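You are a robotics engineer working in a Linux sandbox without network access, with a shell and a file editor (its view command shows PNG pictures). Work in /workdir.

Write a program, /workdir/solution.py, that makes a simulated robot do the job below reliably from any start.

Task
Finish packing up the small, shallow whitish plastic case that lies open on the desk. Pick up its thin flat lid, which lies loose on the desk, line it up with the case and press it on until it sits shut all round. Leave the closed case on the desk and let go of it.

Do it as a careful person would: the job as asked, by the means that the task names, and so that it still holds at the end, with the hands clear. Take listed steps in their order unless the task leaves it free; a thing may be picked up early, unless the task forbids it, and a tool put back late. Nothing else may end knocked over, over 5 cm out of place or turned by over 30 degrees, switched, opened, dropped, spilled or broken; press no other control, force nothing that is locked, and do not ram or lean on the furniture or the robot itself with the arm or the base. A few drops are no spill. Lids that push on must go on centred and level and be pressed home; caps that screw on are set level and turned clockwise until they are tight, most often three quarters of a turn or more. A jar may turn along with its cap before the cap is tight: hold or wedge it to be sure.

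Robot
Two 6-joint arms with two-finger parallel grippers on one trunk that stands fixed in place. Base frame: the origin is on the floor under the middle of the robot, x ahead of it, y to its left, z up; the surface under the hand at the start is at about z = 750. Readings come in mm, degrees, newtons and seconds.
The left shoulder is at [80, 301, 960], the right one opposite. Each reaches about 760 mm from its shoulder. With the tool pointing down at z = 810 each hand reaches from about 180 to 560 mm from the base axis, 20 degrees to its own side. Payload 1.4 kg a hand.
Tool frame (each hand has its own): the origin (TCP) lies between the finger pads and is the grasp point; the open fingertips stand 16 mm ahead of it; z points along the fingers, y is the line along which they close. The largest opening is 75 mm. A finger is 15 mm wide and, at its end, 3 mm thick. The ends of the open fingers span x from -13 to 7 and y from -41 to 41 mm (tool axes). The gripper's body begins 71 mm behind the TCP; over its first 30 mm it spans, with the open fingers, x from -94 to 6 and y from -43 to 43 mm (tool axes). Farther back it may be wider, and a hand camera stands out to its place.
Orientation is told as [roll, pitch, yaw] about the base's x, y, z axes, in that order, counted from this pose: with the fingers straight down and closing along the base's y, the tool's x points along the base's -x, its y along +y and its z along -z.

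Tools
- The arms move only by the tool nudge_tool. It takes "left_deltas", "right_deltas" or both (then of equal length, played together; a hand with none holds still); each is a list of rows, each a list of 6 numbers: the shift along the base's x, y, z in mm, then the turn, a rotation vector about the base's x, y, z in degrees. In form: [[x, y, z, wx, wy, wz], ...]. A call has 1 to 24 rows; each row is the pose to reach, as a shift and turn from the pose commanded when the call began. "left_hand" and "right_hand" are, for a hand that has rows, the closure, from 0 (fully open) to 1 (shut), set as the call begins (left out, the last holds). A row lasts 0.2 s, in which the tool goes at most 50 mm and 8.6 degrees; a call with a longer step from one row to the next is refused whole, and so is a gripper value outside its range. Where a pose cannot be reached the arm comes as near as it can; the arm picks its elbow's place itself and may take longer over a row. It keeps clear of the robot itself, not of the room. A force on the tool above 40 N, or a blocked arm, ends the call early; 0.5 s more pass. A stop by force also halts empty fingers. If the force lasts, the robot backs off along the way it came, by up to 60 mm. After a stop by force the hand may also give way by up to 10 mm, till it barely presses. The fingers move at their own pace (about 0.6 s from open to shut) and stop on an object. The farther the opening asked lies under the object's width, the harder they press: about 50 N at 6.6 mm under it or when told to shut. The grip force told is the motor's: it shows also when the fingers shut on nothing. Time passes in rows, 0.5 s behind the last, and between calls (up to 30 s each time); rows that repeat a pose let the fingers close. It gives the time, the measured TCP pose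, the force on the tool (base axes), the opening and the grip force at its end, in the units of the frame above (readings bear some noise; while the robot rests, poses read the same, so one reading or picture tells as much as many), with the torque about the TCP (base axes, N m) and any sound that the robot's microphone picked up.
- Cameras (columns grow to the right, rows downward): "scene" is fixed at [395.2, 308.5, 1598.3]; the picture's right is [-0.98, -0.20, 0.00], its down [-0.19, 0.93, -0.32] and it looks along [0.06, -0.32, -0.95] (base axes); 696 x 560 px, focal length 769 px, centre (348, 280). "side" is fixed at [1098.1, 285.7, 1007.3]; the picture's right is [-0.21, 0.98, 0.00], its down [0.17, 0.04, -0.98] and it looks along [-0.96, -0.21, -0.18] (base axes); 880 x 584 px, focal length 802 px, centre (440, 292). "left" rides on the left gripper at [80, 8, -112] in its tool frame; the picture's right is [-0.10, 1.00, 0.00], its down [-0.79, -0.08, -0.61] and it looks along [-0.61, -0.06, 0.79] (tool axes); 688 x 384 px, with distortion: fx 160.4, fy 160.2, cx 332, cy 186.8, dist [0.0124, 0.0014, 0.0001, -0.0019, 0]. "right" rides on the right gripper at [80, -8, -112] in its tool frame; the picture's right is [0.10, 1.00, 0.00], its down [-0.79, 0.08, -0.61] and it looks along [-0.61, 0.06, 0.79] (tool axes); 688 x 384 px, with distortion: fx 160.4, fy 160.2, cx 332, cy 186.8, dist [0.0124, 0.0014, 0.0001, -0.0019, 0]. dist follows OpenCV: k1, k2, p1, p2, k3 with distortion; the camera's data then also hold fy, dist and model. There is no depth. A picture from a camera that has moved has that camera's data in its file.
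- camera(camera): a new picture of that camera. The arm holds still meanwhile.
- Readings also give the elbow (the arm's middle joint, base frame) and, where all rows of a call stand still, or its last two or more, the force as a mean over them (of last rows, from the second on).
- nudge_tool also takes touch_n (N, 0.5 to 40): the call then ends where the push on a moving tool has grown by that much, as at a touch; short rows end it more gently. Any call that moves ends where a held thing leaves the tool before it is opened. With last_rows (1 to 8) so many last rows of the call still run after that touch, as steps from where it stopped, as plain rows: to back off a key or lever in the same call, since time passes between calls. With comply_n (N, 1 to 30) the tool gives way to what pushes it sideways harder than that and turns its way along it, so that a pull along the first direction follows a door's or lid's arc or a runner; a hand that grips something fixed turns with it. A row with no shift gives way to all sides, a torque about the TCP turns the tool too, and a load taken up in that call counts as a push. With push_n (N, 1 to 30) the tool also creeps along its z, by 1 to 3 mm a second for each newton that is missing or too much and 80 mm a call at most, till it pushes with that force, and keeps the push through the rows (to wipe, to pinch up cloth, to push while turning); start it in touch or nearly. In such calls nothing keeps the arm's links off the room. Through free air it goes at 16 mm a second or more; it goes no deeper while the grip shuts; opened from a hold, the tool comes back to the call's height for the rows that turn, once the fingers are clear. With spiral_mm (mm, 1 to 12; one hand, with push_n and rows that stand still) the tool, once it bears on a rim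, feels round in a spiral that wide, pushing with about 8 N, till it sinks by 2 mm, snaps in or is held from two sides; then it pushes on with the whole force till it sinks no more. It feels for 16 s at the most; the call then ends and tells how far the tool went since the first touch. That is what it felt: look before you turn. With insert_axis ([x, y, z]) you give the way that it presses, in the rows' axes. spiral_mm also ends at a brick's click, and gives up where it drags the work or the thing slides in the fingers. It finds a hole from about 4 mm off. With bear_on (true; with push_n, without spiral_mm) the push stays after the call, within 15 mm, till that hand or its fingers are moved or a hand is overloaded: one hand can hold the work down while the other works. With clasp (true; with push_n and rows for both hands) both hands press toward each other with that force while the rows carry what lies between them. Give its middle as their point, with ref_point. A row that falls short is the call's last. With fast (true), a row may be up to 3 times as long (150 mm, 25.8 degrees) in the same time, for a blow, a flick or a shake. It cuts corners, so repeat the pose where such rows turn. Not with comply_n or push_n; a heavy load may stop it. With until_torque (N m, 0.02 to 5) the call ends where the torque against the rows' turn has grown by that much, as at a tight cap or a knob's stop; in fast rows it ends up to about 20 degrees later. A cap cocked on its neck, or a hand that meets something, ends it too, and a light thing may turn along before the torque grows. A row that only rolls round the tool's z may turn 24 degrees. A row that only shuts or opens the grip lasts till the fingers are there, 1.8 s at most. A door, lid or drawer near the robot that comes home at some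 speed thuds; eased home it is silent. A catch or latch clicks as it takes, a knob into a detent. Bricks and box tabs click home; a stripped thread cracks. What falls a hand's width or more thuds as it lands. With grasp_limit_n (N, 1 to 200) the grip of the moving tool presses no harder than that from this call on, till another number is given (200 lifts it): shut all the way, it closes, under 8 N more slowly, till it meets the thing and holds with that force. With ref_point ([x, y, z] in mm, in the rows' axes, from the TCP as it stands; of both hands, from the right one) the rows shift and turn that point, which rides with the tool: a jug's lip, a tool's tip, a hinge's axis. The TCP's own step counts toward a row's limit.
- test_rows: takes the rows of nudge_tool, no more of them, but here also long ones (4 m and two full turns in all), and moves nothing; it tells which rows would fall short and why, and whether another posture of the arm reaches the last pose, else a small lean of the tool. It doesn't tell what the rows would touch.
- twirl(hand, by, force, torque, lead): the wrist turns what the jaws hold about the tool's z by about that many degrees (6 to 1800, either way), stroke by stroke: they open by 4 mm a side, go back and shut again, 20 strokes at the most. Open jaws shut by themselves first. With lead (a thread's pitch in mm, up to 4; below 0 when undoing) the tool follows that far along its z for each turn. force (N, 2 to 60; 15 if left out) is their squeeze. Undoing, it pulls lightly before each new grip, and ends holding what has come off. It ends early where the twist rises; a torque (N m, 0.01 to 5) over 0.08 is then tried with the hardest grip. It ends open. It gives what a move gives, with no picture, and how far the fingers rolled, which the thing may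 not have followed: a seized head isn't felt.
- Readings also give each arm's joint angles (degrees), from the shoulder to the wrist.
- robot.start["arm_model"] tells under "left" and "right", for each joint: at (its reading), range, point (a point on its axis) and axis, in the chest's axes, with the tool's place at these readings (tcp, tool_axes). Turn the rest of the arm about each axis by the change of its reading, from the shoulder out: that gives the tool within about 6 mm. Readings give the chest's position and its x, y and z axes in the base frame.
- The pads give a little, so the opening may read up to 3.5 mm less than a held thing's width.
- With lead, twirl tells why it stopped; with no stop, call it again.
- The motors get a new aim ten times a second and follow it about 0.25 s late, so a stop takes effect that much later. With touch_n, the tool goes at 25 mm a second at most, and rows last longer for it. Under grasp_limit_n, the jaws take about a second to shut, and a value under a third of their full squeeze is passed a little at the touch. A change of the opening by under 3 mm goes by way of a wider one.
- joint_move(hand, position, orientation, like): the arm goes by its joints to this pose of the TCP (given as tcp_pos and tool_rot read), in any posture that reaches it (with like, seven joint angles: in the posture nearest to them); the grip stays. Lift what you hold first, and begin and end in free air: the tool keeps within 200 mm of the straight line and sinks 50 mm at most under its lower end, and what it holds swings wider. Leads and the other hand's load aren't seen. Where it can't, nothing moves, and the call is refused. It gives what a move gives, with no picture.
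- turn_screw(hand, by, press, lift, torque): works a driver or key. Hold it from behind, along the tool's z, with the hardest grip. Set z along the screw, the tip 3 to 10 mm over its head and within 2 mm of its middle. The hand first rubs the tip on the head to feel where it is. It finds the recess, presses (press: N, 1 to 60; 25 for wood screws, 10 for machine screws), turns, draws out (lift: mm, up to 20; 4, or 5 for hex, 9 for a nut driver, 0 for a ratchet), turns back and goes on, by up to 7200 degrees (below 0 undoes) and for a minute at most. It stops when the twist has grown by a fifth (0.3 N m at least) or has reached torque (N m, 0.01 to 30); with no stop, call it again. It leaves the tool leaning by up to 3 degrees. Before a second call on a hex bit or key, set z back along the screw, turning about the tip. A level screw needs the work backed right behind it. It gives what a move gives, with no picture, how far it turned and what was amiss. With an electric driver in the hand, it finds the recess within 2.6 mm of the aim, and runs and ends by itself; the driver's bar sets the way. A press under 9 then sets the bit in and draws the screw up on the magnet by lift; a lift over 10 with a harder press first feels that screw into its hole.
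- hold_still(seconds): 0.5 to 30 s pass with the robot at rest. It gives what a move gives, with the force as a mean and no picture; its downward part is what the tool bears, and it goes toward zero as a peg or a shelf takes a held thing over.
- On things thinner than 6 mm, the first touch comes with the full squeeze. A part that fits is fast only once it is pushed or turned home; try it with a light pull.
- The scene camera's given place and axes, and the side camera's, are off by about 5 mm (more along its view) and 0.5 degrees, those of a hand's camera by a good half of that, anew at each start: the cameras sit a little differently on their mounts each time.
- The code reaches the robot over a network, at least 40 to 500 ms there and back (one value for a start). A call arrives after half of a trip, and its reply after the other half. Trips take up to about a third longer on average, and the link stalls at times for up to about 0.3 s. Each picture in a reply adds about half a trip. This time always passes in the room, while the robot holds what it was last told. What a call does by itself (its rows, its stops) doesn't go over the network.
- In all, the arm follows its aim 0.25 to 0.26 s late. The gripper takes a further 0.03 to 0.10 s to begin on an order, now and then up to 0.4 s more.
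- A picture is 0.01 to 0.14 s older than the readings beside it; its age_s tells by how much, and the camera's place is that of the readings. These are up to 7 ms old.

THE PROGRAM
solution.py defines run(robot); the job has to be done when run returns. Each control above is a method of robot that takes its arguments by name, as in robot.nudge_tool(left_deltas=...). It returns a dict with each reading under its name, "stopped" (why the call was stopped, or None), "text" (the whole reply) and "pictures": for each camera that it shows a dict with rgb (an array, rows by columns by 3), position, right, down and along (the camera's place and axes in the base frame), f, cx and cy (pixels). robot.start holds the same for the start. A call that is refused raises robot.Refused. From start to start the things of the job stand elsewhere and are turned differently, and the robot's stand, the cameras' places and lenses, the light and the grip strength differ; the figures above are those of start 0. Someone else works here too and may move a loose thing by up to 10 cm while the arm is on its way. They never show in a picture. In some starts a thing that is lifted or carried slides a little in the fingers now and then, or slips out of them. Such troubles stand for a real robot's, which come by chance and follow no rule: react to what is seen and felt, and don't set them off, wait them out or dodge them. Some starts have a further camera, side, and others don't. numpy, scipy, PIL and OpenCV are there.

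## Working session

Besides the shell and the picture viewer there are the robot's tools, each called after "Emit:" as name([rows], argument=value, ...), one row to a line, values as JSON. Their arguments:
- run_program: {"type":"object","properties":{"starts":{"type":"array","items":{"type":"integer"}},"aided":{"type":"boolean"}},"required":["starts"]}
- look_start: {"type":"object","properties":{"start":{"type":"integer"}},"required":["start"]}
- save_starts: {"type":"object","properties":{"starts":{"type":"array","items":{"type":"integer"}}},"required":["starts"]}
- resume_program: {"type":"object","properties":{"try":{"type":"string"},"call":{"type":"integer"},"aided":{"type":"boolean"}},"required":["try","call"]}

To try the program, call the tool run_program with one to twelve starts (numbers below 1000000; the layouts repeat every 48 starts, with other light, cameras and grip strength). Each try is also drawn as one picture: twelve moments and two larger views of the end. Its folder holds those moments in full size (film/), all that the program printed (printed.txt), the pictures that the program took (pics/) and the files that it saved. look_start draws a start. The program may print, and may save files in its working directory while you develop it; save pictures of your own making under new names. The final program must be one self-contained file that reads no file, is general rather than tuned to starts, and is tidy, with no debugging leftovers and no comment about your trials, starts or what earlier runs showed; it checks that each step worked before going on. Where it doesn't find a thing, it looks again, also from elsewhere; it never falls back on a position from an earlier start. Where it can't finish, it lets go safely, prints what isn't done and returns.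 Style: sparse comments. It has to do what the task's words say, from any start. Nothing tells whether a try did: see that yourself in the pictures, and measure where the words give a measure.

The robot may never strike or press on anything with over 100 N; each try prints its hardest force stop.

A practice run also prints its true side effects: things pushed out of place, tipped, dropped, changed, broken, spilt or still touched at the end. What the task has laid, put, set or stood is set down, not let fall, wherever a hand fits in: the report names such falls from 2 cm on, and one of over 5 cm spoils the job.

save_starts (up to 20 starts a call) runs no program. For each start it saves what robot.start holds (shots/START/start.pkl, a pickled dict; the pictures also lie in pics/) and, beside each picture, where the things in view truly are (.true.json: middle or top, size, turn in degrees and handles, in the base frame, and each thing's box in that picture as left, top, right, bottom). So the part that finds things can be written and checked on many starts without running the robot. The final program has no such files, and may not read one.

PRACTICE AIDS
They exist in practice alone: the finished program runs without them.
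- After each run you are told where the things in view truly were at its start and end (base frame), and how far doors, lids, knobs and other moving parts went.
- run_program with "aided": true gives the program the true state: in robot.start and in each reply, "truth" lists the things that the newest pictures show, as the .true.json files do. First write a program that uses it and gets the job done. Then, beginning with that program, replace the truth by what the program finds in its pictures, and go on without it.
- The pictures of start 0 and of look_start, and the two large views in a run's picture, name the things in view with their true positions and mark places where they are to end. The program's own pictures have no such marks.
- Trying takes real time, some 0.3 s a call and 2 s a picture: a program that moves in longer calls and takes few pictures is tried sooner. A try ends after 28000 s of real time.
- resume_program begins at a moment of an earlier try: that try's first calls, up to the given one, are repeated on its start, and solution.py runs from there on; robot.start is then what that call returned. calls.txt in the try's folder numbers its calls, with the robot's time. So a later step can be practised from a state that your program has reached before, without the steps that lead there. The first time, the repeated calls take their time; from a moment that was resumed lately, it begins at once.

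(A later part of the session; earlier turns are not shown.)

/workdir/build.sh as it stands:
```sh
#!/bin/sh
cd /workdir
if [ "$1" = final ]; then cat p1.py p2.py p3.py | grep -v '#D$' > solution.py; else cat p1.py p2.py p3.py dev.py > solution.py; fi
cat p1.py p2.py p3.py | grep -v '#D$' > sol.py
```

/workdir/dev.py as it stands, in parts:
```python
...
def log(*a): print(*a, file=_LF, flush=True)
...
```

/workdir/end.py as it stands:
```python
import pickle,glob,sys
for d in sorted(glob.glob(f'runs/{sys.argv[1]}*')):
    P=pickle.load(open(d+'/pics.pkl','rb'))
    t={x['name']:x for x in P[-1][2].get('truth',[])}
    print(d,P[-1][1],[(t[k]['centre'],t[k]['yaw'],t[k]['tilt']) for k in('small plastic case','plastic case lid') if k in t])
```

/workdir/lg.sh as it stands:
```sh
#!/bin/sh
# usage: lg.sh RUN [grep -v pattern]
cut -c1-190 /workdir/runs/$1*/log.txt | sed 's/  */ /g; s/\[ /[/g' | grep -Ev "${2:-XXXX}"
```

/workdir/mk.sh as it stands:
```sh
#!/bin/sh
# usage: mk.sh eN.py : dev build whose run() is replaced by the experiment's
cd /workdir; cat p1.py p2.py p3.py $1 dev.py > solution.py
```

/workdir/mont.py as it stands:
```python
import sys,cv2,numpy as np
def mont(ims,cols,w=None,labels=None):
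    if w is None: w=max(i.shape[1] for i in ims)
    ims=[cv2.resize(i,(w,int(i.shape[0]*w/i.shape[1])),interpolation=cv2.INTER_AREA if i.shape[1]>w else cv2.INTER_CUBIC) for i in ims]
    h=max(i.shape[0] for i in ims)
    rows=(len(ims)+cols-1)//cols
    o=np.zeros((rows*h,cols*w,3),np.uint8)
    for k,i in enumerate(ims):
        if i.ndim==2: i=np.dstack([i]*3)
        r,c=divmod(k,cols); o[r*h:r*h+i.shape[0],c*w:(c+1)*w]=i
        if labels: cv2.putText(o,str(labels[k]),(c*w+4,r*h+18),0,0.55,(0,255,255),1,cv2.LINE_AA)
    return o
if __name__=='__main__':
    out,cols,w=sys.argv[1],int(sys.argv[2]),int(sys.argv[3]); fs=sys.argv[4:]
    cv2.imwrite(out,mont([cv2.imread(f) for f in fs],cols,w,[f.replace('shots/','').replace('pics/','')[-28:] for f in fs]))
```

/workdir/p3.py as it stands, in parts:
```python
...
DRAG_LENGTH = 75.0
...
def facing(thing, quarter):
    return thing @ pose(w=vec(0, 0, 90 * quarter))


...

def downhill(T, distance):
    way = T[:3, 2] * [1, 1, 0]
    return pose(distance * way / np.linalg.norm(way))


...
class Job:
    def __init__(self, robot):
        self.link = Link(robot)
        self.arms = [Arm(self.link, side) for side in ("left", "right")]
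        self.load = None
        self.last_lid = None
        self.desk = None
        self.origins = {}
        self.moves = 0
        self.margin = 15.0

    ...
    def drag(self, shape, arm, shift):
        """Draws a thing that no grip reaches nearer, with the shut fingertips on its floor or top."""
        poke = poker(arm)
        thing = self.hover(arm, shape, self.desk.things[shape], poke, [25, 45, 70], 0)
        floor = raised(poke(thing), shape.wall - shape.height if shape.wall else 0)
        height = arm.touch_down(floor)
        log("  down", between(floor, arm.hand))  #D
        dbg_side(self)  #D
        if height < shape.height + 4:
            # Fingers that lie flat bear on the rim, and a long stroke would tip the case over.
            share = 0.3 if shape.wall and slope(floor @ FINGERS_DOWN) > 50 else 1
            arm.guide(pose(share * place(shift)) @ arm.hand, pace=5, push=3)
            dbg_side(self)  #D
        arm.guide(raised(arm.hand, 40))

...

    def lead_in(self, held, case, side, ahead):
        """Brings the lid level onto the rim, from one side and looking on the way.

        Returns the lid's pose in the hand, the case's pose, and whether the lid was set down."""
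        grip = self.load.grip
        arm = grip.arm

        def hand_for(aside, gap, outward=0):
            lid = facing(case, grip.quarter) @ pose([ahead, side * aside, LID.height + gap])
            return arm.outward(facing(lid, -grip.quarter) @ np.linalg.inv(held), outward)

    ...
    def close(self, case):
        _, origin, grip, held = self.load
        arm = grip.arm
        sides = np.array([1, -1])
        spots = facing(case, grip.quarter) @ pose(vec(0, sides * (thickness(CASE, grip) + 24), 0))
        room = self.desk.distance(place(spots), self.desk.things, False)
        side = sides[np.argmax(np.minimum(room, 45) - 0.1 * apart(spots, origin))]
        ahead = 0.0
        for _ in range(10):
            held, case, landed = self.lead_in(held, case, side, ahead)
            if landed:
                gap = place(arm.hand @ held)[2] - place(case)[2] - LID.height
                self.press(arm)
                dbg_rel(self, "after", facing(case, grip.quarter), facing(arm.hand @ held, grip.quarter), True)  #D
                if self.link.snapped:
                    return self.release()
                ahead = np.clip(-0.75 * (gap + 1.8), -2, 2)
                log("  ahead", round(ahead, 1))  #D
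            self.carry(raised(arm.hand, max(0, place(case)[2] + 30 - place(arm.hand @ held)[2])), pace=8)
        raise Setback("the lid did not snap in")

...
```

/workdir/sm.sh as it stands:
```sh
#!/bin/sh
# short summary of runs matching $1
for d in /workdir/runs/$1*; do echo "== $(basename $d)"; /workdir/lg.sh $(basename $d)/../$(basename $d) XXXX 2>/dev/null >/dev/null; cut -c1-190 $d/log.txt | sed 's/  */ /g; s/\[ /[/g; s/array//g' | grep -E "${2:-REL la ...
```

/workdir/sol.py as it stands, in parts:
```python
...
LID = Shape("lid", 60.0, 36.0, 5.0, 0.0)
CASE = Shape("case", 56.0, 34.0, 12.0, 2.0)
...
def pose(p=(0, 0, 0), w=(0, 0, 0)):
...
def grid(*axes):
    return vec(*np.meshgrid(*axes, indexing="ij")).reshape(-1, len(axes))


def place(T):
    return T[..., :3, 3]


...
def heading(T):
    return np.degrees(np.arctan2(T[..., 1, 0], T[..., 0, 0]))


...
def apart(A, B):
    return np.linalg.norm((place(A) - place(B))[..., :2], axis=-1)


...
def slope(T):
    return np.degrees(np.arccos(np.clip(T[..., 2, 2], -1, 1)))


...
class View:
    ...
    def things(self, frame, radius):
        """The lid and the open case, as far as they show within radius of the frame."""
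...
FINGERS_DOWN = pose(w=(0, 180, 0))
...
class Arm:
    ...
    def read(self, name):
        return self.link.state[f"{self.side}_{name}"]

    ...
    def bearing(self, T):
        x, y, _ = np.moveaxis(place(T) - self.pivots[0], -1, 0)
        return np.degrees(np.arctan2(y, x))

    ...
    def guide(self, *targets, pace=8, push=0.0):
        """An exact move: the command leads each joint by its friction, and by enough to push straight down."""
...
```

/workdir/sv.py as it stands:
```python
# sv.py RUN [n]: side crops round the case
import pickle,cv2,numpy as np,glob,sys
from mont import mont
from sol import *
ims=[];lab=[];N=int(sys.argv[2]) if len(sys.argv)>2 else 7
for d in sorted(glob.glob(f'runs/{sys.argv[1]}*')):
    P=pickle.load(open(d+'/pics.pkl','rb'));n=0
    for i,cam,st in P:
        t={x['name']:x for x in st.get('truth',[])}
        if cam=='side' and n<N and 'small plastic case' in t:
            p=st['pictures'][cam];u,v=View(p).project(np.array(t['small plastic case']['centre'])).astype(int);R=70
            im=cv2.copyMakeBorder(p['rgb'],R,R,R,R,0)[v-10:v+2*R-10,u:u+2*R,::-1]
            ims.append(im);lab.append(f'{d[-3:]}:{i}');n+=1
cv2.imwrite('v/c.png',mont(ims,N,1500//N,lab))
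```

```bash
cd /workdir && ./lg.sh 033_start79 'sight|pic| off' | sed -n 9,42p | cut -c1-120; python3 sv.py 033_start79 6
```

```text
 l t23.4 [761.6 169.9 753.8] lag [4.8 1.6 13.4 -0.4 -0.7 0.2] Fz 2.1 op 0.0
 down [4.3 0.3 1.8 -0. -0.8 0. ]
 TRUTH [([747.0, 170.0, 756.0], 10.0, 0), ([544.0, -49.0, 752.0], -135.0, 0)]
 l t25.7 [742.7 161.7 752.8] lag [18.7 0.1 25.4 -1.4 -5.1 0.3] Fz 0.2 op 0.0
 TRUTH [([744.0, 170.0, 756.0], 10.0, 0), ([544.0, -49.0, 752.0], -135.0, 0)]
 l t28.2 [739.5 163. 781.3] lag [-2.6 2.5 -16.3 0.2 1.2 0.1] Fz -2.4 op 0.0
 l t30.0 [701.8 170.5 860.4] lag [3.4 -0.8 -4.6 -0. -0.2 0.2] Fz -1.9 op 0.0
 l t34.0 [273.6 450.7 939.6] lag [0.5 1.4 -0.4 -0.1 -0.4 -0. ] Fz -0.2 op 0.0
survey {'lid': array([536.7, -49.7, 755. , 45. ]), 'case': array([735.9, 169.4, 762. , 10. ])}
drag case
 l t41.8 [724.9 173.3 867.3] lag [-0.7 1.9 2.3 0.3 0.4 0.1] Fz 0.9 op 0.0
 l t43.3 [743.2 169. 827.8] lag [1.4 0.8 -4.2 0.2 0.3 -0. ] Fz -0.2 op 0.0
 l t45.9 [749.9 171.6 815.8] lag [-1.5 -0.8 1.1 0.2 0.3 0.1] Fz 1.6 op 0.0
 l t48.2 [756.5 173.3 789.7] lag [0.3 -2.7 8.2 -0.2 -0.1 0.2] Fz 1.8 op 0.0
 l t52.1 [755.6 170.5 753.8] lag [3.1 -1. 13.1 -0.4 -1.1 0.4] Fz 3.2 op 0.0
 down [2.4 -2.1 1.8 -0.3 -1.1 -0.1]
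 TRUTH [([743.0, 170.0, 756.0], 10.0, 0), ([544.0, -49.0, 752.0], -135.0, 0)]
 l t54.5 [738.2 161.9 753.5] lag [20.2 -0.3 25.9 -1.3 -5.2 0.4] Fz -0.5 op 0.0
 TRUTH [([740.0, 170.0, 756.0], 10.0, 0), ([544.0, -49.0, 752.0], -135.0, 0)]
 l t57.0 [738.3 161.6 790.9] lag [0.9 1.2 -7.4 0. 0.1 0.3] Fz -2.0 op 0.0
 l t58.7 [703.9 168.2 860.3] lag [1.9 -0.9 -4.7 0. 0. 0.1] Fz -1.3 op 0.0
 l t62.7 [279.2 449.4 940.4] lag [6.1 0.2 0.4 -0. -0.4 0.4] Fz 0.7 op 0.0
survey {'lid': array([536.7, -49.7, 755. , 45. ]), 'case': array([731. , 168.5, 762. , 10. ])}
drag case
 l t70.2 [720. 173.8 870.7] lag [-0.7 3.3 5.7 0.2 0.4 0.1] Fz 0.5 op 0.0
 l t71.5 [736.3 170. 840.5] lag [-0.6 2.7 8.5 0.1 0. -0.1] Fz 0.7 op 0.0
 l t74.0 [748.5 170.2 805.7] lag [3.2 -1. 8.8 0.2 -0.9 -0.2] Fz 1.9 op 0.0
 l t76.2 [748.4 175.1 785.6] lag [2. -1. 9.3 -0.2 -0.6 0.1] Fz 1.6 op 0.0
 l t79.8 [751.3 171. 753.6] lag [3.9 2. 12.8 -0.4 -0.9 0.4] Fz 2.8 op 0.0
 down [2.9 -1.1 1.6 -0.3 -0.9 -0.2]
 TRUTH [([739.0, 169.0, 756.0], 10.0, 0), ([544.0, -49.0, 752.0], -135.0, 0)]
 l t82.2 [734.6 163.9 753. ] lag [20.9 1.1 25.2 -1.3 -5.3 0.4] Fz 0.9 op 0.0
 TRUTH [([737.0, 169.0, 756.0], 10.0, 0), ([544.0, -49.0, 752.0], -135.0, 0)]
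 l t84.7 [733. 164.1 788.3] lag [-1. 1.3 -9.5 -0.3 0.4 0.2] Fz -2.0 op 0.0
```

View /workdir/v/c.png

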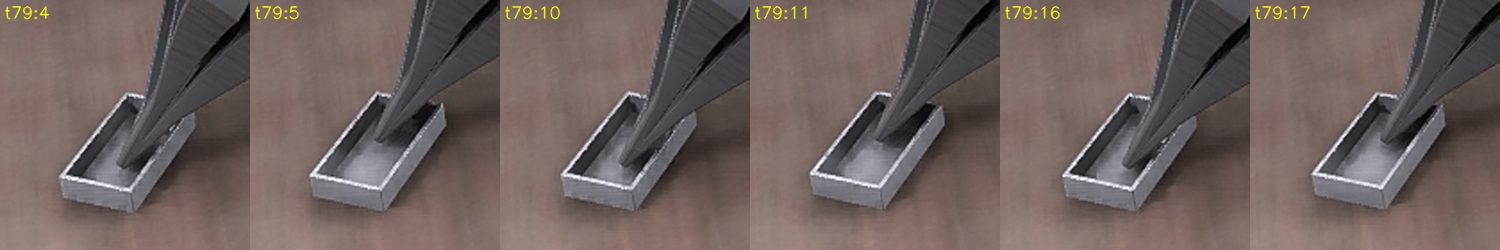

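```bash
cd /workdir && python3 - <<'E'
s=open('p3.py').read()
s=s.replace('''def downhill(T, distance):''','''def safe_stroke(case, bearing):
    """How far fingers that bear on the near rim can draw the case without tipping it over."""
    across = np.radians(bearing - heading(case))
    return 10 + 0.5 / max(abs(np.cos(across)) / CASE.length, abs(np.sin(across)) / CASE.width)


def next_aim(misses):
    """Where on the rim to aim the lid, given where it was aimed and where it landed without snapping in."""
    spots = grid(np.arange(-5, 5.1, 0.5), np.arange(-3, 3.1, 0.5))
    likelihood = np.exp(-((spots / [2.2, 1.2]) ** 2).sum(1))
    drift = np.zeros(2)
    for aimed, landed in misses:
        likelihood *= 1 - 0.85 * np.exp(-((spots - landed) ** 4).sum(1) / 16)
        drift += (landed - aimed) / (len(misses) + 0.7)
    return spots[likelihood.argmax()] - np.clip(drift, -3, 3)


def downhill(T, distance):''')
s=s.replace('''        if height < shape.height + 4:
            # Fingers that lie flat bear on the rim, and a long stroke would tip the case over.
            share = 0.3 if shape.wall and slope(floor @ FINGERS_DOWN) > 50 else 1
            arm.guide(pose(share * place(shift)) @ arm.hand, pace=5, push=3)
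''','''        if shape.wall and slope(floor @ FINGERS_DOWN) > 50:
            stuck = sum(apart(self.desk.things[shape], earlier) < 8 for earlier in self.dragged)
            shift = pose(place(shift) * min(1, (safe_stroke(thing, arm.bearing(thing)) + 8 * stuck) / DRAG_LENGTH))
            self.dragged.append(self.desk.things[shape])
        if height < shape.height + 4:
            arm.guide(shift @ arm.hand, pace=5, push=3)
''')
s=s.replace('''        self.origins = {}
''','''        self.origins = {}
        self.dragged = []
''')
s=s.replace("def lead_in(self, held, case, side, ahead):","def lead_in(self, held, case, side, aimed):")
s=s.replace("pose([ahead, side * aside, LID.height + gap])","pose([aimed[0], aimed[1] + side * aside, LID.height + gap])")
s=s.replace('''        ahead = 0.0
        for _ in range(10):
            held, case, landed = self.lead_in(held, case, side, ahead)
            if landed:
                gap = place(arm.hand @ held)[2] - place(case)[2] - LID.height
''','''        misses = []
        for _ in range(10):
            aimed = next_aim(misses)
            held, case, landed = self.lead_in(held, case, side, aimed)
            if landed:
                x, y, z = place(np.linalg.inv(facing(case, grip.quarter)) @ arm.hand @ held)
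''')
s=s.replace('''                ahead = np.clip(-0.75 * (gap + 1.8), -2, 2)
                log("  ahead", round(ahead, 1))  #D
''','''                # A case seen too high or too low is also seen too near or too far.
                misses.append((aimed, np.array([x + 0.75 * (z - LID.height + 1.2), y])))
                log("  ahead", misses[-1], next_aim(misses))  #D
''')
open('p3.py','w').write(s)
E
./build.sh dev; python3 - <<'E'
from sol import *
rng=np.random.default_rng(0)
for sb,sm,sn in((1,1.2,1.0),(2,1.5,1.2),(3,1.5,1.2)):
    N=[]
    for k in range(1500):
        b=rng.normal(0,[sb,.6]);m=rng.normal(0,[sm,.7]);M=[]
        for n in range(1,12):
            a=next_aim(M);e=a+m+rng.normal(0,[sn,.7])
            if (np.abs(e+b)<2).all():break
            M.append((a,e+rng.normal(0,[.9,.5])))
        N.append(n)
    print(sb,np.round(np.bincount(N,minlength=12)[1:]/15,1))
E
python3 - <<'E'
# co-worker moves
import pickle,glob,numpy as np
seen=set()
for d in sorted(glob.glob('/workdir/runs/02[1-5]*')+glob.glob('/workdir/runs/03[03]*')):
    try:P=pickle.load(open(d+'/pics.pkl','rb'))
    except Exception: continue
    last={}
    for i,cam,st in P:
        for x in st.get('truth',[]):
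            if 'case' in x['name']:
                c=np.array(x['centre']);n=x['name']
                if n in last and i-last[n][1]<=1 and cam!='side' and np.linalg.norm(c-last[n][0])>35 and abs(c[2]-last[n][0][2])<1.5 and c[2]<758 and last[n][2]!='side':
                    f=lambda p:int(min(np.hypot(p[0]-60,p[1]-s) for s in(300,-300)))
                    if n=='small plastic case' and min(st['left_opening'],st['right_opening'])<1 or i<6 or 33<min(st['left_opening'],st['right_opening'])<62 and cam!='scene': print(d[-12:],i,n[-4:],last[n][0][:2],c[:2],f(last[n][0]),f(c))
                last[n]=(c,i,cam)
E
```

```text
1 [66.6 23.   7.   2.2  0.7  0.3  0.1  0.   0.   0.1  0. ]
2 [47.9 26.7 10.7  6.1  2.7  1.4  0.8  1.2  0.9  0.3  1.3]
3 [39.6 23.3  9.7  6.3  3.7  2.3  2.1  1.6  1.3  1.1  9. ]
s/021_start0 2 case [579. 220.] [635. 153.] 525 593
/021_start10 4 case [635. -23.] [ 542. -136.] 638 509
/021_start10 9 case [ 542. -136.] [ 517. -206.] 509 466
s/021_start3 4 case [610.  42.] [ 482. -152.] 607 447
s/021_start6 2 case [589. 171.] [606. 222.] 544 551
s/021_start8 2 case [602. 115.] [538.  86.] 572 523
/023_start14 4 case [549. 185.] [424.  23.] 502 457
/023_start19 4 case [593. 156.] [421.   9.] 552 463
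/023_start21 2 case [605. 269.] [561. 208.] 545 509
/023_start22 4 case [468. 218.] [362.  55.] 416 388
/023_start36 4 case [519. 107.] [438. -25.] 497 467
s/025_start4 4 case [644.  98.] [424.   4.] 617 469
s/025_start5 4 case [588.  18.] [ 467. -137.] 598 438
s/025_start9 4 case [678. 217.] [517.  85.] 623 505
s/030_start0 4 case [579. 220.] [441.  38.] 525 462
s/030_start1 13 case [444.  -4.] [521. -26.] 484 536
/030_start12 4 case [605. -10.] [ 444. -103.] 617 431
/030_start13 4 case [663. -60.] [ 504. -168.] 649 463
s/030_start3 4 case [610.  42.] [398.  -9.] 607 446
/030_start32 4 case [629.  -3.] [ 473. -132.] 641 445
s/030_start6 2 case [589. 171.] [520. 117.] 544 495
s/030_start8 4 case [602. 115.] [391.  64.] 572 406
/033_start57 4 case [678. 217.] [545.  80.] 623 532
```

Emit:
run_program(starts=[79,34,31,29,49,20,2,4,5,9,10,11], aided=true)

```text
start 79: the program ran to its end; ended at 230 s after 116 calls; force stops 0; side effects: none; picture: runs/034_start79/film.png
truly, at the start (base frame, mm): small plastic case middle [747.0, 170.0, 756.0], turned 10.0 degrees; plastic case lid middle [544.0, -49.0, 752.0], turned -135.0 degrees; pen middle [643.0, -219.0, 755.0], turned -65.0 degrees; stubby screwdriver middle [700.0, -148.0, 766.0], turned -25.0 degrees
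truly, at the end (base frame, mm): small plastic case middle [535.0, 30.0, 756.0], turned 36.0 degrees; kitchen scale tare button middle [254.0, -572.0, 769.0], slid to -0.0 (shut 0.0, open 2.0); kitchen scale middle [354.0, -594.0, 759.0], turned -135.0 degrees; cereal bowl middle [601.0, -544.0, 784.0], turned -135.0 degrees; drive dock middle [552.0, -693.0, 776.0], turned -135.0 degrees
truly, parts that move: kitchen scale tare button slides from 0 (shut) to 2 (open) mm: -0 at the start, -0 to -0 on the way, -0 at the end; dock power button slides from 0 (shut) to 2 (open) mm: -0 at the start, -0 to -0 on the way, -0 at the end; left control key slides from 0 (shut) to 4 (open) mm: -0 at the start, -0 to -0 on the way, -0 at the end; system key slides from 0 (shut) to 4 (open) mm: -0 at the start, -0 to -0 on the way, -0 at the end; left alt key slides from 0 (shut) to 4 (open) mm: -0 at the start, -0 to -0 on the way, -0 at the end; left shift key slides from 0 (shut) to 4 (open) mm: -0 at the start, -0 to -0 on the way, -0 at the end; z key slides from 0 (shut) to 4 (open) mm: -0 at the start, -0 to -0 on the way, -0 at the end; x key slides from 0 (shut) to 4 (open) mm: -0 at the start, -0 to -0 on the way, -0 at the end
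The case is shut.

start 34: the program ran to its end; ended at 257 s after 130 calls; force stops 0; side effects: none; picture: runs/034_start34/film.png
truly, at the start (base frame, mm): small plastic case middle [714.0, 37.0, 756.0], turned -141.0 degrees; plastic case lid middle [509.0, -14.0, 752.0], turned -135.0 degrees; pen middle [608.0, -184.0, 755.0], turned -65.0 degrees
truly, at the end (base frame, mm): small plastic case middle [513.0, -108.0, 756.0], turned -136.0 degrees; kitchen scale tare button middle [219.0, -537.0, 769.0], slid to -0.0 (shut 0.0, open 2.0); kitchen scale middle [318.0, -559.0, 759.0], turned -135.0 degrees; cereal bowl middle [566.0, -509.0, 784.0], turned -135.0 degrees; drive dock middle [516.0, -658.0, 776.0], turned -135.0 degrees
truly, parts that move: kitchen scale tare button slides from 0 (shut) to 2 (open) mm: -0 at the start, -0 to -0 on the way, -0 at the end; dock copy button slides from 0 (shut) to 2 (open) mm: -0 at the start, -0 to -0 on the way, -0 at the end; dock power button slides from 0 (shut) to 2 (open) mm: -0 at the start, -0 to -0 on the way, -0 at the end; left alt key slides from 0 (shut) to 4 (open) mm: -0 at the start, -0 to -0 on the way, -0 at the end; system key slides from 0 (shut) to 4 (open) mm: -0 at the start, -0 to -0 on the way, -0 at the end; space key slides from 0 (shut) to 4 (open) mm: -0 at the start, -0 to -0 on the way, -0 at the end; left control key slides from 0 (shut) to 4 (open) mm: -0 at the start, -0 to -0 on the way, -0 at the end; x key slides from 0 (shut) to 4 (open) mm: -0 at the start, -0 to -0 on the way, -0 at the end
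Setback: the right arm was stopped: stopped in row 8 (right hand): the held thing left the tool; the commanded pose is now the measured one.
The case is shut.

start 31: the program ran to its end; ended at 225 s after 113 calls; force stops 0; side effects: none; picture: runs/034_start31/film.png
truly, at the start (base frame, mm): small plastic case middle [747.0, 171.0, 756.0], turned 10.0 degrees; plastic case lid middle [544.0, -49.0, 752.0], turned -135.0 degrees; pen middle [644.0, -219.0, 755.0], turned -65.0 degrees; stubby screwdriver middle [700.0, -148.0, 766.0], turned -25.0 degrees
truly, at the end (base frame, mm): small plastic case middle [557.0, 64.0, 756.0], turned -21.0 degrees; kitchen scale tare button middle [254.0, -572.0, 769.0], slid to -0.0 (shut 0.0, open 2.0); kitchen scale middle [354.0, -594.0, 759.0], turned -135.0 degrees; dock power button middle [560.0, -645.0, 802.0], slid to -0.0 (shut 0.0, open 2.0); cereal bowl middle [601.0, -544.0, 784.0], turned -135.0 degrees; drive dock middle [552.0, -693.0, 776.0], turned -135.0 degrees
truly, parts that move: kitchen scale tare button slides from 0 (shut) to 2 (open) mm: -0 at the start, -0 to -0 on the way, -0 at the end; dock copy button slides from 0 (shut) to 2 (open) mm: -0 at the start, -0 to -0 on the way, -0 at the end; dock power button slides from 0 (shut) to 2 (open) mm: -0 at the start, -0 to -0 on the way, -0 at the end; left control key slides from 0 (shut) to 4 (open) mm: -0 at the start, -0 to -0 on the way, -0 at the end; system key slides from 0 (shut) to 4 (open) mm: -0 at the start, -0 to -0 on the way, -0 at the end; left alt key slides from 0 (shut) to 4 (open) mm: -0 at the start, -0 to -0 on the way, -0 at the end; left shift key slides from 0 (shut) to 4 (open) mm: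 -0 at the start, -0 to -0 on the way, -0 at the end; z key slides from 0 (shut) to 4 (open) mm: -0 at the start, -0 to -0 on the way, -0 at the end
The case is shut.

start 29: the program ran to its end; ended at 247 s after 125 calls; force stops 0; side effects: none; picture: runs/034_start29/film.png
truly, at the start (base frame, mm): small plastic case middle [735.0, 58.0, 756.0], turned -106.0 degrees; plastic case lid middle [509.0, -14.0, 752.0], turned -135.0 degrees; pen middle [608.0, -184.0, 755.0], turned -65.0 degrees; stubby screwdriver middle [665.0, -113.0, 766.0], turned -25.0 degrees; computer mouse middle [686.0, -361.0, 769.0], turned -129.0 degrees; right control key middle [744.0, -241.0, 775.0], slid to -0.0 (shut 0.0, open 4.0); menu key middle [759.0, -222.0, 775.0], slid to -0.0 (shut 0.0, open 4.0); cereal bowl middle [566.0, -509.0, 784.0], turned -135.0 degrees; kitchen scale tare button middle [218.0, -537.0, 769.0], slid to -0.0 (shut 0.0, open 2.0); kitchen scale middle [318.0, -559.0, 759.0], turned -135.0 degrees; function key middle [773.0, -203.0, 775.0], slid to -0.0 (shut 0.0, open 4.0); right shift key middle [768.0, -241.0, 776.0], slid to -0.0 (shut 0.0, open 4.0)
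truly, at the end (base frame, mm): small plastic case middle [475.0, 62.0, 756.0], turned -139.0 degrees; kitchen scale tare button middle [218.0, -537.0, 769.0], slid to -0.0 (shut 0.0, open 2.0); kitchen scale middle [318.0, -559.0, 759.0], turned -135.0 degrees; cereal bowl middle [566.0, -509.0, 784.0], turned -135.0 degrees; drive dock middle [516.0, -658.0, 776.0], turned -135.0 degrees
truly, parts that move: right control key slides from 0 (shut) to 4 (open) mm: -0 at the start, -0 to -0 on the way, -0 at the end; menu key slides from 0 (shut) to 4 (open) mm: -0 at the start, -0 to -0 on the way, -0 at the end; kitchen scale tare button slides from 0 (shut) to 2 (open) mm: -0 at the start, -0 to -0 on the way, -0 at the end; function key slides from 0 (shut) to 4 (open) mm: -0 at the start, -0 to -0 on the way, -0 at the end; right shift key slides from 0 (shut) to 4 (open) mm: -0 at the start, -0 to -0 on the way, -0 at the end; dock copy button slides from 0 (shut) to 2 (open) mm: -0 at the start, -0 to -0 on the way, -0 at the end; dock power button slides from 0 (shut) to 2 (open) mm: -0 at the start, -0 to -0 on the way, -0 at the end; system key slides from 0 (shut) to 4 (open) mm: -0 at the start, -0 to -0 on the way, -0 at the end
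Setback: the case is not where it was.
The case is shut.

start 49: the program ran to its end; ended at 121 s after 67 calls; force stops 0; side effects: none; picture: runs/034_start49/film.png
truly, at the start (base frame, mm): small plastic case middle [684.0, 20.0, 756.0], turned -49.0 degrees; plastic case lid middle [438.0, -85.0, 752.0], turned -135.0 degrees; pen middle [537.0, -255.0, 755.0], turned -65.0 degrees; stubby screwdriver middle [594.0, -184.0, 766.0], turned -25.0 degrees
truly, at the end (base frame, mm): small plastic case middle [526.0, -59.0, 756.0], turned 10.0 degrees; kitchen scale middle [247.0, -629.0, 759.0], turned -135.0 degrees; kitchen scale tare button middle [148.0, -607.0, 769.0], slid to -0.0 (shut 0.0, open 2.0); cereal bowl middle [495.0, -580.0, 784.0], turned -135.0 degrees; dock copy button middle [397.0, -737.0, 802.0], slid to -0.0 (shut 0.0, open 2.0); drive dock middle [445.0, -728.0, 776.0], turned -135.0 degrees; computer mouse middle [615.0, -431.0, 769.0], turned -129.0 degrees; pen middle [537.0, -255.0, 755.0], turned -65.0 degrees
truly, parts that move: kitchen scale tare button slides from 0 (shut) to 2 (open) mm: -0 at the start, -0 to -0 on the way, -0 at the end; dock power button slides from 0 (shut) to 2 (open) mm: -0 at the start, -0 to -0 on the way, -0 at the end; dock copy button slides from 0 (shut) to 2 (open) mm: -0 at the start, -0 to -0 on the way, -0 at the end; left control key slides from 0 (shut) to 4 (open) mm: -0 at the start, -0 to -0 on the way, -0 at the end; space key slides from 0 (shut) to 4 (open) mm: -0 at the start, -0 to -0 on the way, -0 at the end; right alt key slides from 0 (shut) to 4 (open) mm: -0 at the start, -0 to -0 on the way, -0 at the end; function key slides from 0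 (shut) to 4 (open) mm: -0 at the start, -0 to -0 on the way, -0 at the end; slash key slides from 0 (shut) to 4 (open) mm: -0 at the start, -0 to -0 on the way, -0 at the end
The case is shut.

start 20: the program ran to its end; ended at 127 s after 66 calls; force stops 0; side effects: none; picture: runs/034_start20/film.png
truly, at the start (base frame, mm): small plastic case middle [680.0, -76.0, 756.0], turned -135.0 degrees; plastic case lid middle [474.0, -120.0, 752.0], turned -135.0 degrees; pen middle [573.0, -290.0, 755.0], turned -65.0 degrees; stubby screwdriver middle [629.0, -219.0, 766.0], turned -25.0 degrees; computer mouse middle [651.0, -467.0, 769.0], turned -129.0 degrees; right control key middle [709.0, -347.0, 775.0], slid to -0.0 (shut 0.0, open 4.0); menu key middle [723.0, -328.0, 775.0], slid to -0.0 (shut 0.0, open 4.0); function key middle [738.0, -310.0, 775.0], slid to -0.0 (shut 0.0, open 4.0); right shift key middle [732.0, -347.0, 776.0], slid to -0.0 (shut 0.0, open 4.0); right alt key middle [752.0, -291.0, 775.0], slid to -0.0 (shut 0.0, open 4.0); enter key middle [744.0, -363.0, 776.0], slid to -0.0 (shut 0.0, open 4.0); slash key middle [754.0, -319.0, 775.0], slid to -0.0 (shut 0.0, open 4.0); cereal bowl middle [530.0, -615.0, 784.0], turned -135.0 degrees; full stop key middle [766.0, -304.0, 775.0], slid to -0.0 (shut 0.0, open 4.0); backslash key middle [755.0, -380.0, 777.0], slid to -0.0 (shut 0.0, open 4.0); comma key middle [778.0, -289.0, 775.0], slid to -0.0 (shut 0.0, open 4.0)
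truly, at the end (base frame, mm): small plastic case middle [483.0, -215.0, 756.0], turned -167.0 degrees; kitchen scale tare button middle [183.0, -643.0, 769.0], slid to -0.0 (shut 0.0, open 2.0); kitchen scale middle [283.0, -665.0, 759.0], turned -135.0 degrees; cereal bowl middle [530.0, -615.0, 784.0], turned -135.0 degrees; plastic case lid middle [483.0, -215.0, 763.0], turned -167.0 degrees; pen middle [573.0, -290.0, 755.0], turned -65.0 degrees; drive dock middle [481.0, -764.0, 776.0], turned -135.0 degrees; computer mouse middle [651.0, -467.0, 769.0], turned -129.0 degrees
truly, parts that move: right control key slides from 0 (shut) to 4 (open) mm: -0 at the start, -0 to -0 on the way, -0 at the end; menu key slides from 0 (shut) to 4 (open) mm: -0 at the start, -0 to -0 on the way, -0 at the end; function key slides from 0 (shut) to 4 (open) mm: -0 at the start, -0 to -0 on the way, -0 at the end; right shift key slides from 0 (shut) to 4 (open) mm: -0 at the start, -0 to -0 on the way, -0 at the end; right alt key slides from 0 (shut) to 4 (open) mm: -0 at the start, -0 to -0 on the way, -0 at the end; enter key slides from 0 (shut) to 4 (open) mm: -0 at the start, -0 to -0 on the way, -0 at the end; slash key slides from 0 (shut) to 4 (open) mm: -0 at the start, -0 to -0 on the way, -0 at the end; full stop key slides from 0 (shut) to 4 (open) mm: -0 at the start, -0 to -0 on the way, -0 at the end
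The case is shut.

start 2: the program ran to its end; ended at 134 s after 62 calls; force stops 0; side effects: none; picture: runs/034_start2/film.png
truly, at the start (base frame, mm): small plastic case middle [659.0, 148.0, 756.0], turned 75.0 degrees; plastic case lid middle [474.0, -49.0, 752.0], turned -135.0 degrees; pen middle [573.0, -219.0, 755.0], turned -65.0 degrees; stubby screwdriver middle [629.0, -148.0, 766.0], turned -25.0 degrees
truly, at the end (base frame, mm): small plastic case middle [498.0, 38.0, 756.0], turned 37.0 degrees; kitchen scale middle [283.0, -594.0, 759.0], turned -135.0 degrees; kitchen scale tare button middle [183.0, -572.0, 769.0], slid to -0.0 (shut 0.0, open 2.0); cereal bowl middle [530.0, -544.0, 784.0], turned -135.0 degrees; drive dock middle [481.0, -693.0, 776.0], turned -135.0 degrees; computer mouse middle [651.0, -396.0, 769.0], turned -129.0 degrees; pen middle [573.0, -219.0, 755.0], turned -65.0 degrees
truly, parts that move: dock power button slides from 0 (shut) to 2 (open) mm: -0 at the start, -0 to -0 on the way, -0 at the end; left control key slides from 0 (shut) to 4 (open) mm: -0 at the start, -0 to -0 on the way, -0 at the end; system key slides from 0 (shut) to 4 (open) mm: -0 at the start, -0 to -0 on the way, -0 at the end; left alt key slides from 0 (shut) to 4 (open) mm: -0 at the start, -0 to -0 on the way, -0 at the end; left shift key slides from 0 (shut) to 4 (open) mm: -0 at the start, -0 to -0 on the way, -0 at the end; z key slides from 0 (shut) to 4 (open) mm: -0 at the start, -0 to -0 on the way, -0 at the end; x key slides from 0 (shut) to 4 (open) mm: -0 at the start, -0 to -0 on the way, -0 at the end; space key slides from 0 (shut) to 4 (open) mm: -0 at the start, -0 to -0 on the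 way, -0 at the end
Setback: the case is not where it was.
The case is shut.

start 4: the program ran to its end; ended at 156 s after 81 calls; force stops 0; side effects: none; picture: runs/034_start4/film.png
truly, at the start (base frame, mm): small plastic case middle [644.0, 98.0, 756.0], turned 109.0 degrees; plastic case lid middle [438.0, -85.0, 752.0], turned -135.0 degrees; pen middle [537.0, -254.0, 755.0], turned -65.0 degrees; stubby screwdriver middle [594.0, -184.0, 766.0], turned -25.0 degrees
truly, at the end (base frame, mm): small plastic case middle [423.0, 5.0, 756.0], turned 81.0 degrees; kitchen scale middle [248.0, -629.0, 759.0], turned -135.0 degrees; kitchen scale tare button middle [148.0, -607.0, 769.0], slid to -0.0 (shut 0.0, open 2.0); cereal bowl middle [495.0, -580.0, 784.0], turned -135.0 degrees; drive dock middle [446.0, -728.0, 776.0], turned -135.0 degrees; pen middle [537.0, -254.0, 755.0], turned -65.0 degrees; computer mouse middle [615.0, -431.0, 769.0], turned -129.0 degrees
truly, parts that move: dock power button slides from 0 (shut) to 2 (open) mm: -0 at the start, -0 to -0 on the way, -0 at the end; dock copy button slides from 0 (shut) to 2 (open) mm: -0 at the start, -0 to -0 on the way, -0 at the end; left control key slides from 0 (shut) to 4 (open) mm: -0 at the start, -0 to -0 on the way, -0 at the end; system key slides from 0 (shut) to 4 (open) mm: -0 at the start, -0 to -0 on the way, -0 at the end; left alt key slides from 0 (shut) to 4 (open) mm: -0 at the start, -0 to -0 on the way, -0 at the end; left shift key slides from 0 (shut) to 4 (open) mm: -0 at the start, -0 to -0 on the way, -0 at the end; z key slides from 0 (shut) to 4 (open) mm: -0 at the start, -0 to -0 on the way, -0 at the end; x key slides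 from 0 (shut) to 4 (open) mm: -0 at the start, -0 to -0 on the way, -0 at the end
Setback: the left arm was stopped: stopped in row 5 (left hand): the held thing left the tool; the commanded pose is now the measured one.
The case is shut.

start 5: the program ran to its end; ended at 102 s after 50 calls; force stops 0; side effects: none; picture: runs/034_start5/film.png
truly, at the start (base frame, mm): small plastic case middle [588.0, 18.0, 756.0], turned 133.0 degrees; plastic case lid middle [474.0, -49.0, 752.0], turned -135.0 degrees; pen middle [573.0, -219.0, 755.0], turned -65.0 degrees; stubby screwdriver middle [629.0, -148.0, 766.0], turned -25.0 degrees
truly, at the end (base frame, mm): small plastic case middle [467.0, -136.0, 756.0], turned 165.0 degrees; kitchen scale middle [283.0, -594.0, 759.0], turned -135.0 degrees; kitchen scale tare button middle [183.0, -572.0, 769.0], slid to -0.0 (shut 0.0, open 2.0); cereal bowl middle [530.0, -544.0, 784.0], turned -135.0 degrees; dock copy button middle [433.0, -701.0, 802.0], slid to -0.0 (shut 0.0, open 2.0); drive dock middle [481.0, -693.0, 776.0], turned -135.0 degrees; plastic case lid middle [467.0, -136.0, 763.0], turned 165.0 degrees; computer mouse middle [651.0, -396.0, 769.0], turned -129.0 degrees; pen middle [573.0, -219.0, 755.0], turned -65.0 degrees
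truly, parts that move: kitchen scale tare button slides from 0 (shut) to 2 (open) mm: -0 at the start, -0 to -0 on the way, -0 at the end; dock power button slides from 0 (shut) to 2 (open) mm: -0 at the start, -0 to -0 on the way, -0 at the end; dock copy button slides from 0 (shut) to 2 (open) mm: -0 at the start, -0 to -0 on the way, -0 at the end; space key slides from 0 (shut) to 4 (open) mm: -0 at the start, -0 to -0 on the way, -0 at the end; left alt key slides from 0 (shut) to 4 (open) mm: -0 at the start, -0 to -0 on the way, -0 at the end; system key slides from 0 (shut) to 4 (open) mm: -0 at the start, -0 to -0 on the way, -0 at the end; right alt key slides from 0 (shut) to 4 (open) mm: -0 at the start, -0 to -0 on the way, -0 at the end; left control key slides from 0 (shut) to 4 (open) mm: -0 at the start, -0 to -0 on the way, -0 at the end
The case is shut.

start 9: the program ran to its end; ended at 88 s after 50 calls; force stops 0; side effects: none; picture: runs/034_start9/film.png
truly, at the start (base frame, mm): small plastic case middle [678.0, 217.0, 756.0], turned -71.0 degrees; plastic case lid middle [509.0, -14.0, 752.0], turned -135.0 degrees; pen middle [608.0, -184.0, 755.0], turned -65.0 degrees; stubby screwdriver middle [665.0, -113.0, 766.0], turned -25.0 degrees
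truly, at the end (base frame, mm): small plastic case middle [469.0, 73.0, 756.0], turned -136.0 degrees; kitchen scale tare button middle [219.0, -537.0, 769.0], slid to -0.0 (shut 0.0, open 2.0); kitchen scale middle [318.0, -559.0, 759.0], turned -135.0 degrees; cereal bowl middle [566.0, -509.0, 784.0], turned -135.0 degrees; drive dock middle [516.0, -658.0, 776.0], turned -135.0 degrees
truly, parts that move: kitchen scale tare button slides from 0 (shut) to 2 (open) mm: -0 at the start, -0 to -0 on the way, -0 at the end; dock copy button slides from 0 (shut) to 2 (open) mm: -0 at the start, -0 to -0 on the way, -0 at the end; dock power button slides from 0 (shut) to 2 (open) mm: -0 at the start, -0 to -0 on the way, -0 at the end; left control key slides from 0 (shut) to 4 (open) mm: -0 at the start, -0 to -0 on the way, -0 at the end; system key slides from 0 (shut) to 4 (open) mm: -0 at the start, -0 to -0 on the way, -0 at the end; left alt key slides from 0 (shut) to 4 (open) mm: -0 at the start, -0 to -0 on the way, -0 at the end; left shift key slides from 0 (shut) to 4 (open) mm: -0 at the start, -0 to -0 on the way, -0 at the end; z key slides from 0 (shut) to 4 (open) mm: -0 at the start, -0 to -0 on the way, -0 at the end
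The case is shut.

start 10: the program ran to its end; ended at 90 s after 50 calls; force stops 0; side effects: none; picture: runs/034_start10/film.png
truly, at the start (base frame, mm): small plastic case middle [635.0, -23.0, 756.0], turned 144.0 degrees; plastic case lid middle [544.0, -49.0, 752.0], turned -135.0 degrees; pen middle [644.0, -219.0, 755.0], turned -65.0 degrees
truly, at the end (base frame, mm): small plastic case middle [546.0, -143.0, 756.0], turned 160.0 degrees; kitchen scale tare button middle [254.0, -572.0, 769.0], slid to -0.0 (shut 0.0, open 2.0); kitchen scale middle [354.0, -594.0, 759.0], turned -135.0 degrees; dock copy button middle [504.0, -701.0, 802.0], slid to -0.0 (shut 0.0, open 2.0); cereal bowl middle [601.0, -544.0, 784.0], turned -135.0 degrees; drive dock middle [552.0, -693.0, 776.0], turned -135.0 degrees
truly, parts that move: kitchen scale tare button slides from 0 (shut) to 2 (open) mm: -0 at the start, -0 to -0 on the way, -0 at the end; dock copy button slides from 0 (shut) to 2 (open) mm: -0 at the start, -0 to -0 on the way, -0 at the end; dock power button slides from 0 (shut) to 2 (open) mm: -0 at the start, -0 to -0 on the way, -0 at the end; space key slides from 0 (shut) to 4 (open) mm: -0 at the start, -0 to -0 on the way, -0 at the end; right alt key slides from 0 (shut) to 4 (open) mm: -0 at the start, -0 to -0 on the way, -0 at the end; function key slides from 0 (shut) to 4 (open) mm: -0 at the start, -0 to -0 on the way, -0 at the end; menu key slides from 0 (shut) to 4 (open) mm: -0 at the start, -0 to -0 on the way, -0 at the end; left alt key slides from 0 (shut) to 4 (open) mm: -0 at the start, -0 to -0 on the way, -0 at the end
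The case is shut.

start 11: the program ran to its end; ended at 70 s after 48 calls; force stops 0; side effects: none; picture: runs/034_start11/film.png
truly, at the start (base frame, mm): small plastic case middle [547.0, -62.0, 756.0], turned 45.0 degrees; plastic case lid middle [474.0, -49.0, 752.0], turned -135.0 degrees; pen middle [573.0, -219.0, 755.0], turned -65.0 degrees; stubby screwdriver middle [629.0, -148.0, 766.0], turned -25.0 degrees
truly, at the end (base frame, mm): small plastic case middle [544.0, -62.0, 756.0], turned 45.0 degrees; kitchen scale middle [283.0, -594.0, 759.0], turned -135.0 degrees; kitchen scale tare button middle [183.0, -572.0, 769.0], slid to -0.0 (shut 0.0, open 2.0); cereal bowl middle [530.0, -544.0, 784.0], turned -135.0 degrees; dock power button middle [489.0, -645.0, 802.0], slid to -0.0 (shut 0.0, open 2.0); dock copy button middle [433.0, -701.0, 802.0], slid to -0.0 (shut 0.0, open 2.0); drive dock middle [481.0, -693.0, 776.0], turned -135.0 degrees; computer mouse middle [651.0, -396.0, 769.0], turned -129.0 degrees; pen middle [573.0, -219.0, 755.0], turned -65.0 degrees
truly, parts that move: kitchen scale tare button slides from 0 (shut) to 2 (open) mm: -0 at the start, -0 to -0 on the way, -0 at the end; dock power button slides from 0 (shut) to 2 (open) mm: -0 at the start, -0 to -0 on the way, -0 at the end; dock copy button slides from 0 (shut) to 2 (open) mm: -0 at the start, -0 to -0 on the way, -0 at the end; right control key slides from 0 (shut) to 4 (open) mm: -0 at the start, -0 to -0 on the way, -0 at the end; menu key slides from 0 (shut) to 4 (open) mm: -0 at the start, -0 to -0 on the way, -0 at the end; function key slides from 0 (shut) to 4 (open) mm: -0 at the start, -0 to -0 on the way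, -0 at the end; right alt key slides from 0 (shut) to 4 (open) mm: -0 at the start, -0 to -0 on the way, -0 at the end; right shift key slides from 0 (shut) to 4 (open) mm: -0 at the start, -0 to -0 on the way, -0 at the end
The case is shut.
```

```bash
cd /workdir; cat > land.sh <<'E'
#!/bin/sh
/workdir/sm.sh $1 'REL land|SNAP|direct|SETB|^drag|^reloc' | grep -v '^SNAP False' | cut -c1-100 | sed 's/ case \[.*//' | awk '/^==/{printf "\n%s ",$2;next}/^drag/{printf "D ";next}/^reloc/{printf "R%s ",substr($2,1,1);next}/SETB/{printf "X ";next}/^direct/{printf "%s%s%s ",$2,$3,$4;next}/SNAP/{printf " S%s",$3;next}{sub(/REL land/,"");sub(/\] \[[^]]*\] TRUE/,"] T");sub(/yaw.*/,"");printf "|%s",$0}' | cut -c1-260; echo
E
chmod +x land.sh; ./land.sh 034; grep -l "NOT PALE" runs/034*/log.txt; ./sm.sh 034_start79 'TRUTH|drag'|cut -c1-60;  ./sm.sh 034_start29 'TRUTH|drag|survey|SETB|reloc'|cut -c1-100; python3 end.py 034 | cut -c1-120
```

```text
034_start10 Rc right[0.20. |  [0.9 -0.4 -1.1] T [0.9 0.4 0.5]  S14
034_start11 right[0.20. |  [-1.1 1.5 -0.7] T [-1.5 2.8 0.5] |  [-1.2 0.4 -2.2] T [0.7 -0.7 -0.5]  S14
034_start2 Rc X Rc right[0.22. |  [-0.2 0.4 -0.1] T [0.8 -0.6 0.5]  S14
034_start20 D Rc right[0.6. |  [-2.9 1.1 -1.6] T [-0.2 -1. -0.5]  S14
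034_start29 D D D Rc Rc X Rc right[0.24. |  [-0.1 -0.5 -0.6] T [0. 0. -0.5]  S14
034_start31 D D D Rc Rl left[2.24. |  [0.1 0.4 -1.3] T [-0. -0. 0.5]  S14
034_start34 D D D D Rc right[0.18. X right[0.12. |  [-0.2 0.9 -2.4] T [0.1 -1.4 0.5]  S14
034_start4 Rc X Rc right[0.6. |  [-0.5 -0.1 2. ] T [2.8 1.5 -0.5] |  [-2.1 -0.7 -0.7] T [-0. 0. 0.5]  S14
034_start49 D Rc right[0.16. |  [-0.2 0.3 -1.1] T [1. -0.2 0.5]  S14
034_start5 Rc right[0.6. |  [0.2 0.1 -1.8] T [0. -0. 0.5]  S14
034_start79 D D D D Rc right[0.26. |  [0.2 0.7 -1.7] T [-0. -0. -0.5]  S14
034_start9 Rc right[0.22. |  [-0.6 0.1 -0.4] T [0.8 -0.6 -0.5]  S14

== 034_start79
drag case
 TRUTH [([747.0, 170.0, 756.0], 10.0, 0), ([544.0, -49.0, 75
 TRUTH [([728.0, 166.0, 756.0], 10.0, 0), ([544.0, -49.0, 75
drag case
 TRUTH [([727.0, 166.0, 756.0], 10.0, 0), ([544.0, -49.0, 75
 TRUTH [([723.0, 161.0, 756.0], 10.0, 0), ([544.0, -49.0, 75
drag case
 TRUTH [([722.0, 161.0, 756.0], 11.0, 0), ([544.0, -49.0, 75
 TRUTH [([711.0, 149.0, 756.0], 10.0, 0), ([544.0, -49.0, 75
drag case
 TRUTH [([710.0, 148.0, 756.0], 10.0, 0), ([544.0, -49.0, 75
 TRUTH [([685.0, 116.0, 758.0], 9.0, 3), ([544.0, -49.0, 752
== 034_start29
survey {'lid': ([512.6, -8.7, 755. , 45. ]), 'case': ([739.8, 68.1, 762. , 75. ])}
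drag case
 TRUTH [([737.0, 57.0, 756.0], -106.0, 0), ([509.0, -14.0, 752.0], -135.0, 0)]
 TRUTH [([716.0, 64.0, 765.0], -106.0, 36), ([509.0, -14.0, 752.0], -135.0, 0)]
survey {'lid': ([512.6, -8.7, 755. , 45. ]), 'case': ([719.8, 74.5, 762. , 75. ])}
drag case
 TRUTH [([716.0, 64.0, 756.0], -106.0, 0), ([509.0, -14.0, 752.0], -135.0, 0)]
 TRUTH [([693.0, 73.0, 757.0], -106.0, 1), ([509.0, -14.0, 752.0], -135.0, 0)]
survey {'lid': ([512.6, -8.7, 755. , 45. ]), 'case': ([695.2, 83.1, 762. , 75. ])}
drag case
 TRUTH [([692.0, 73.0, 756.0], -106.0, 0), ([509.0, -14.0, 752.0], -135.0, 0)]
 TRUTH [([633.0, 92.0, 758.0], -110.0, 7), ([509.0, -14.0, 752.0], -135.0, 0)]
survey {'lid': ([512.6, -8.7, 755. , 45. ]), 'case': ([634.2, 101.8, 762. , 70. ])}
relocate case left [3. 33. -0.] [540. 75. 762.] 64.86559563073962
survey {'lid': ([512.6, -8.7, 755. , 45. ]), 'case': ([541. , 73.1, 762. , 68. ])}
relocate case left [3. 18. -0.] [480. 75. 762.] 41.74511483131097
SETBACK the case is not where it was
survey {'lid': ([512.6, -8.7, 755. , 45. ]), 'case': ([613.8, 47. , 762. , 65. ])}
relocate case left [3. 36. -0.] [480. 75. 762.] 41.74511483131097
survey {'lid': ([512.6, -8.7, 755. , 45. ]), 'case': ([476.5, 68.7, 762. , 40. ])}
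survey {'lid': ([477.2, 69.3, 755. , 40. ])}
runs/034_start10 scene [([546.0, -143.0, 756.0], 160.0, 0)]
runs/034_start11 scene [([544.0, -62.0, 756.0], 45.0, 0)]
runs/034_start2 scene [([498.0, 38.0, 756.0], 37.0, 0)]
runs/034_start20 scene [([483.0, -215.0, 756.0], -167.0, 0), ([483.0, -215.0, 763.0], -167.0, 0)]
runs/034_start29 scene [([475.0, 62.0, 756.0], -139.0, 0)]
runs/034_start31 scene [([557.0, 64.0, 756.0], -21.0, 0)]
runs/034_start34 scene [([513.0, -108.0, 756.0], -136.0, 0)]
runs/034_start4 scene [([423.0, 5.0, 756.0], 81.0, 0)]
runs/034_start49 scene [([526.0, -59.0, 756.0], 10.0, 0)]
runs/034_start5 scene [([467.0, -136.0, 756.0], 165.0, 0), ([467.0, -136.0, 763.0], 165.0, 0)]
runs/034_start79 scene [([535.0, 30.0, 756.0], 36.0, 0)]
runs/034_start9 scene [([469.0, 73.0, 756.0], -136.0, 0)]
```

Emit:
save_starts(starts=[96,97,98,99,100,101,102,103,104,105,106,107,108,109,110,111,112,113,114,115])

```text
shots/96: start.pkl, pics/000_scene.true.json, pics/000_right.true.json, pics/000_left.true.json, pics/000_side.true.json
shots/97: start.pkl, pics/000_scene.true.json, pics/000_right.true.json, pics/000_left.true.json, pics/000_side.true.json
shots/98: start.pkl, pics/000_scene.true.json, pics/000_right.true.json, pics/000_left.true.json, pics/000_side.true.json
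shots/99: start.pkl, pics/000_scene.true.json, pics/000_right.true.json, pics/000_left.true.json, pics/000_side.true.json
shots/100: start.pkl, pics/000_scene.true.json, pics/000_right.true.json, pics/000_left.true.json, pics/000_side.true.json
shots/101: start.pkl, pics/000_scene.true.json, pics/000_right.true.json, pics/000_left.true.json, pics/000_side.true.json
shots/102: start.pkl, pics/000_scene.true.json, pics/000_right.true.json, pics/000_left.true.json, pics/000_side.true.json
shots/103: start.pkl, pics/000_scene.true.json, pics/000_right.true.json, pics/000_left.true.json, pics/000_side.true.json
shots/104: start.pkl, pics/000_scene.true.json, pics/000_right.true.json, pics/000_left.true.json, pics/000_side.true.json
shots/105: start.pkl, pics/000_scene.true.json, pics/000_right.true.json, pics/000_left.true.json, pics/000_side.true.json
shots/106: start.pkl, pics/000_scene.true.json, pics/000_right.true.json, pics/000_left.true.json, pics/000_side.true.json
shots/107: start.pkl, pics/000_scene.true.json, pics/000_right.true.json, pics/000_left.true.json, pics/000_side.true.json
shots/108: start.pkl, pics/000_scene.true.json, pics/000_right.true.json, pics/000_left.true.json, pics/000_side.true.json
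shots/109: start.pkl, pics/000_scene.true.json, pics/000_right.true.json, pics/000_left.true.json, pics/000_side.true.json
shots/110: start.pkl, pics/000_scene.true.json, pics/000_right.true.json, pics/000_left.true.json, pics/000_side.true.json
shots/111: start.pkl, pics/000_scene.true.json, pics/000_right.true.json, pics/000_left.true.json, pics/000_side.true.json
shots/112: start.pkl, pics/000_scene.true.json, pics/000_right.true.json, pics/000_left.true.json, pics/000_side.true.json
shots/113: start.pkl, pics/000_scene.true.json, pics/000_right.true.json, pics/000_left.true.json, pics/000_side.true.json
shots/114: start.pkl, pics/000_scene.true.json, pics/000_right.true.json, pics/000_left.true.json, pics/000_side.true.json
shots/115: start.pkl, pics/000_scene.true.json, pics/000_right.true.json, pics/000_left.true.json, pics/000_side.true.json
```

```bash
cd /workdir && cat > e18.py <<'E'


_Job = Job
class Job(_Job):
    def survey(self):
        view, things = _Job.survey(self)
        return view, {}
E
./mk.sh e18.py
```

```text
(no output)
```

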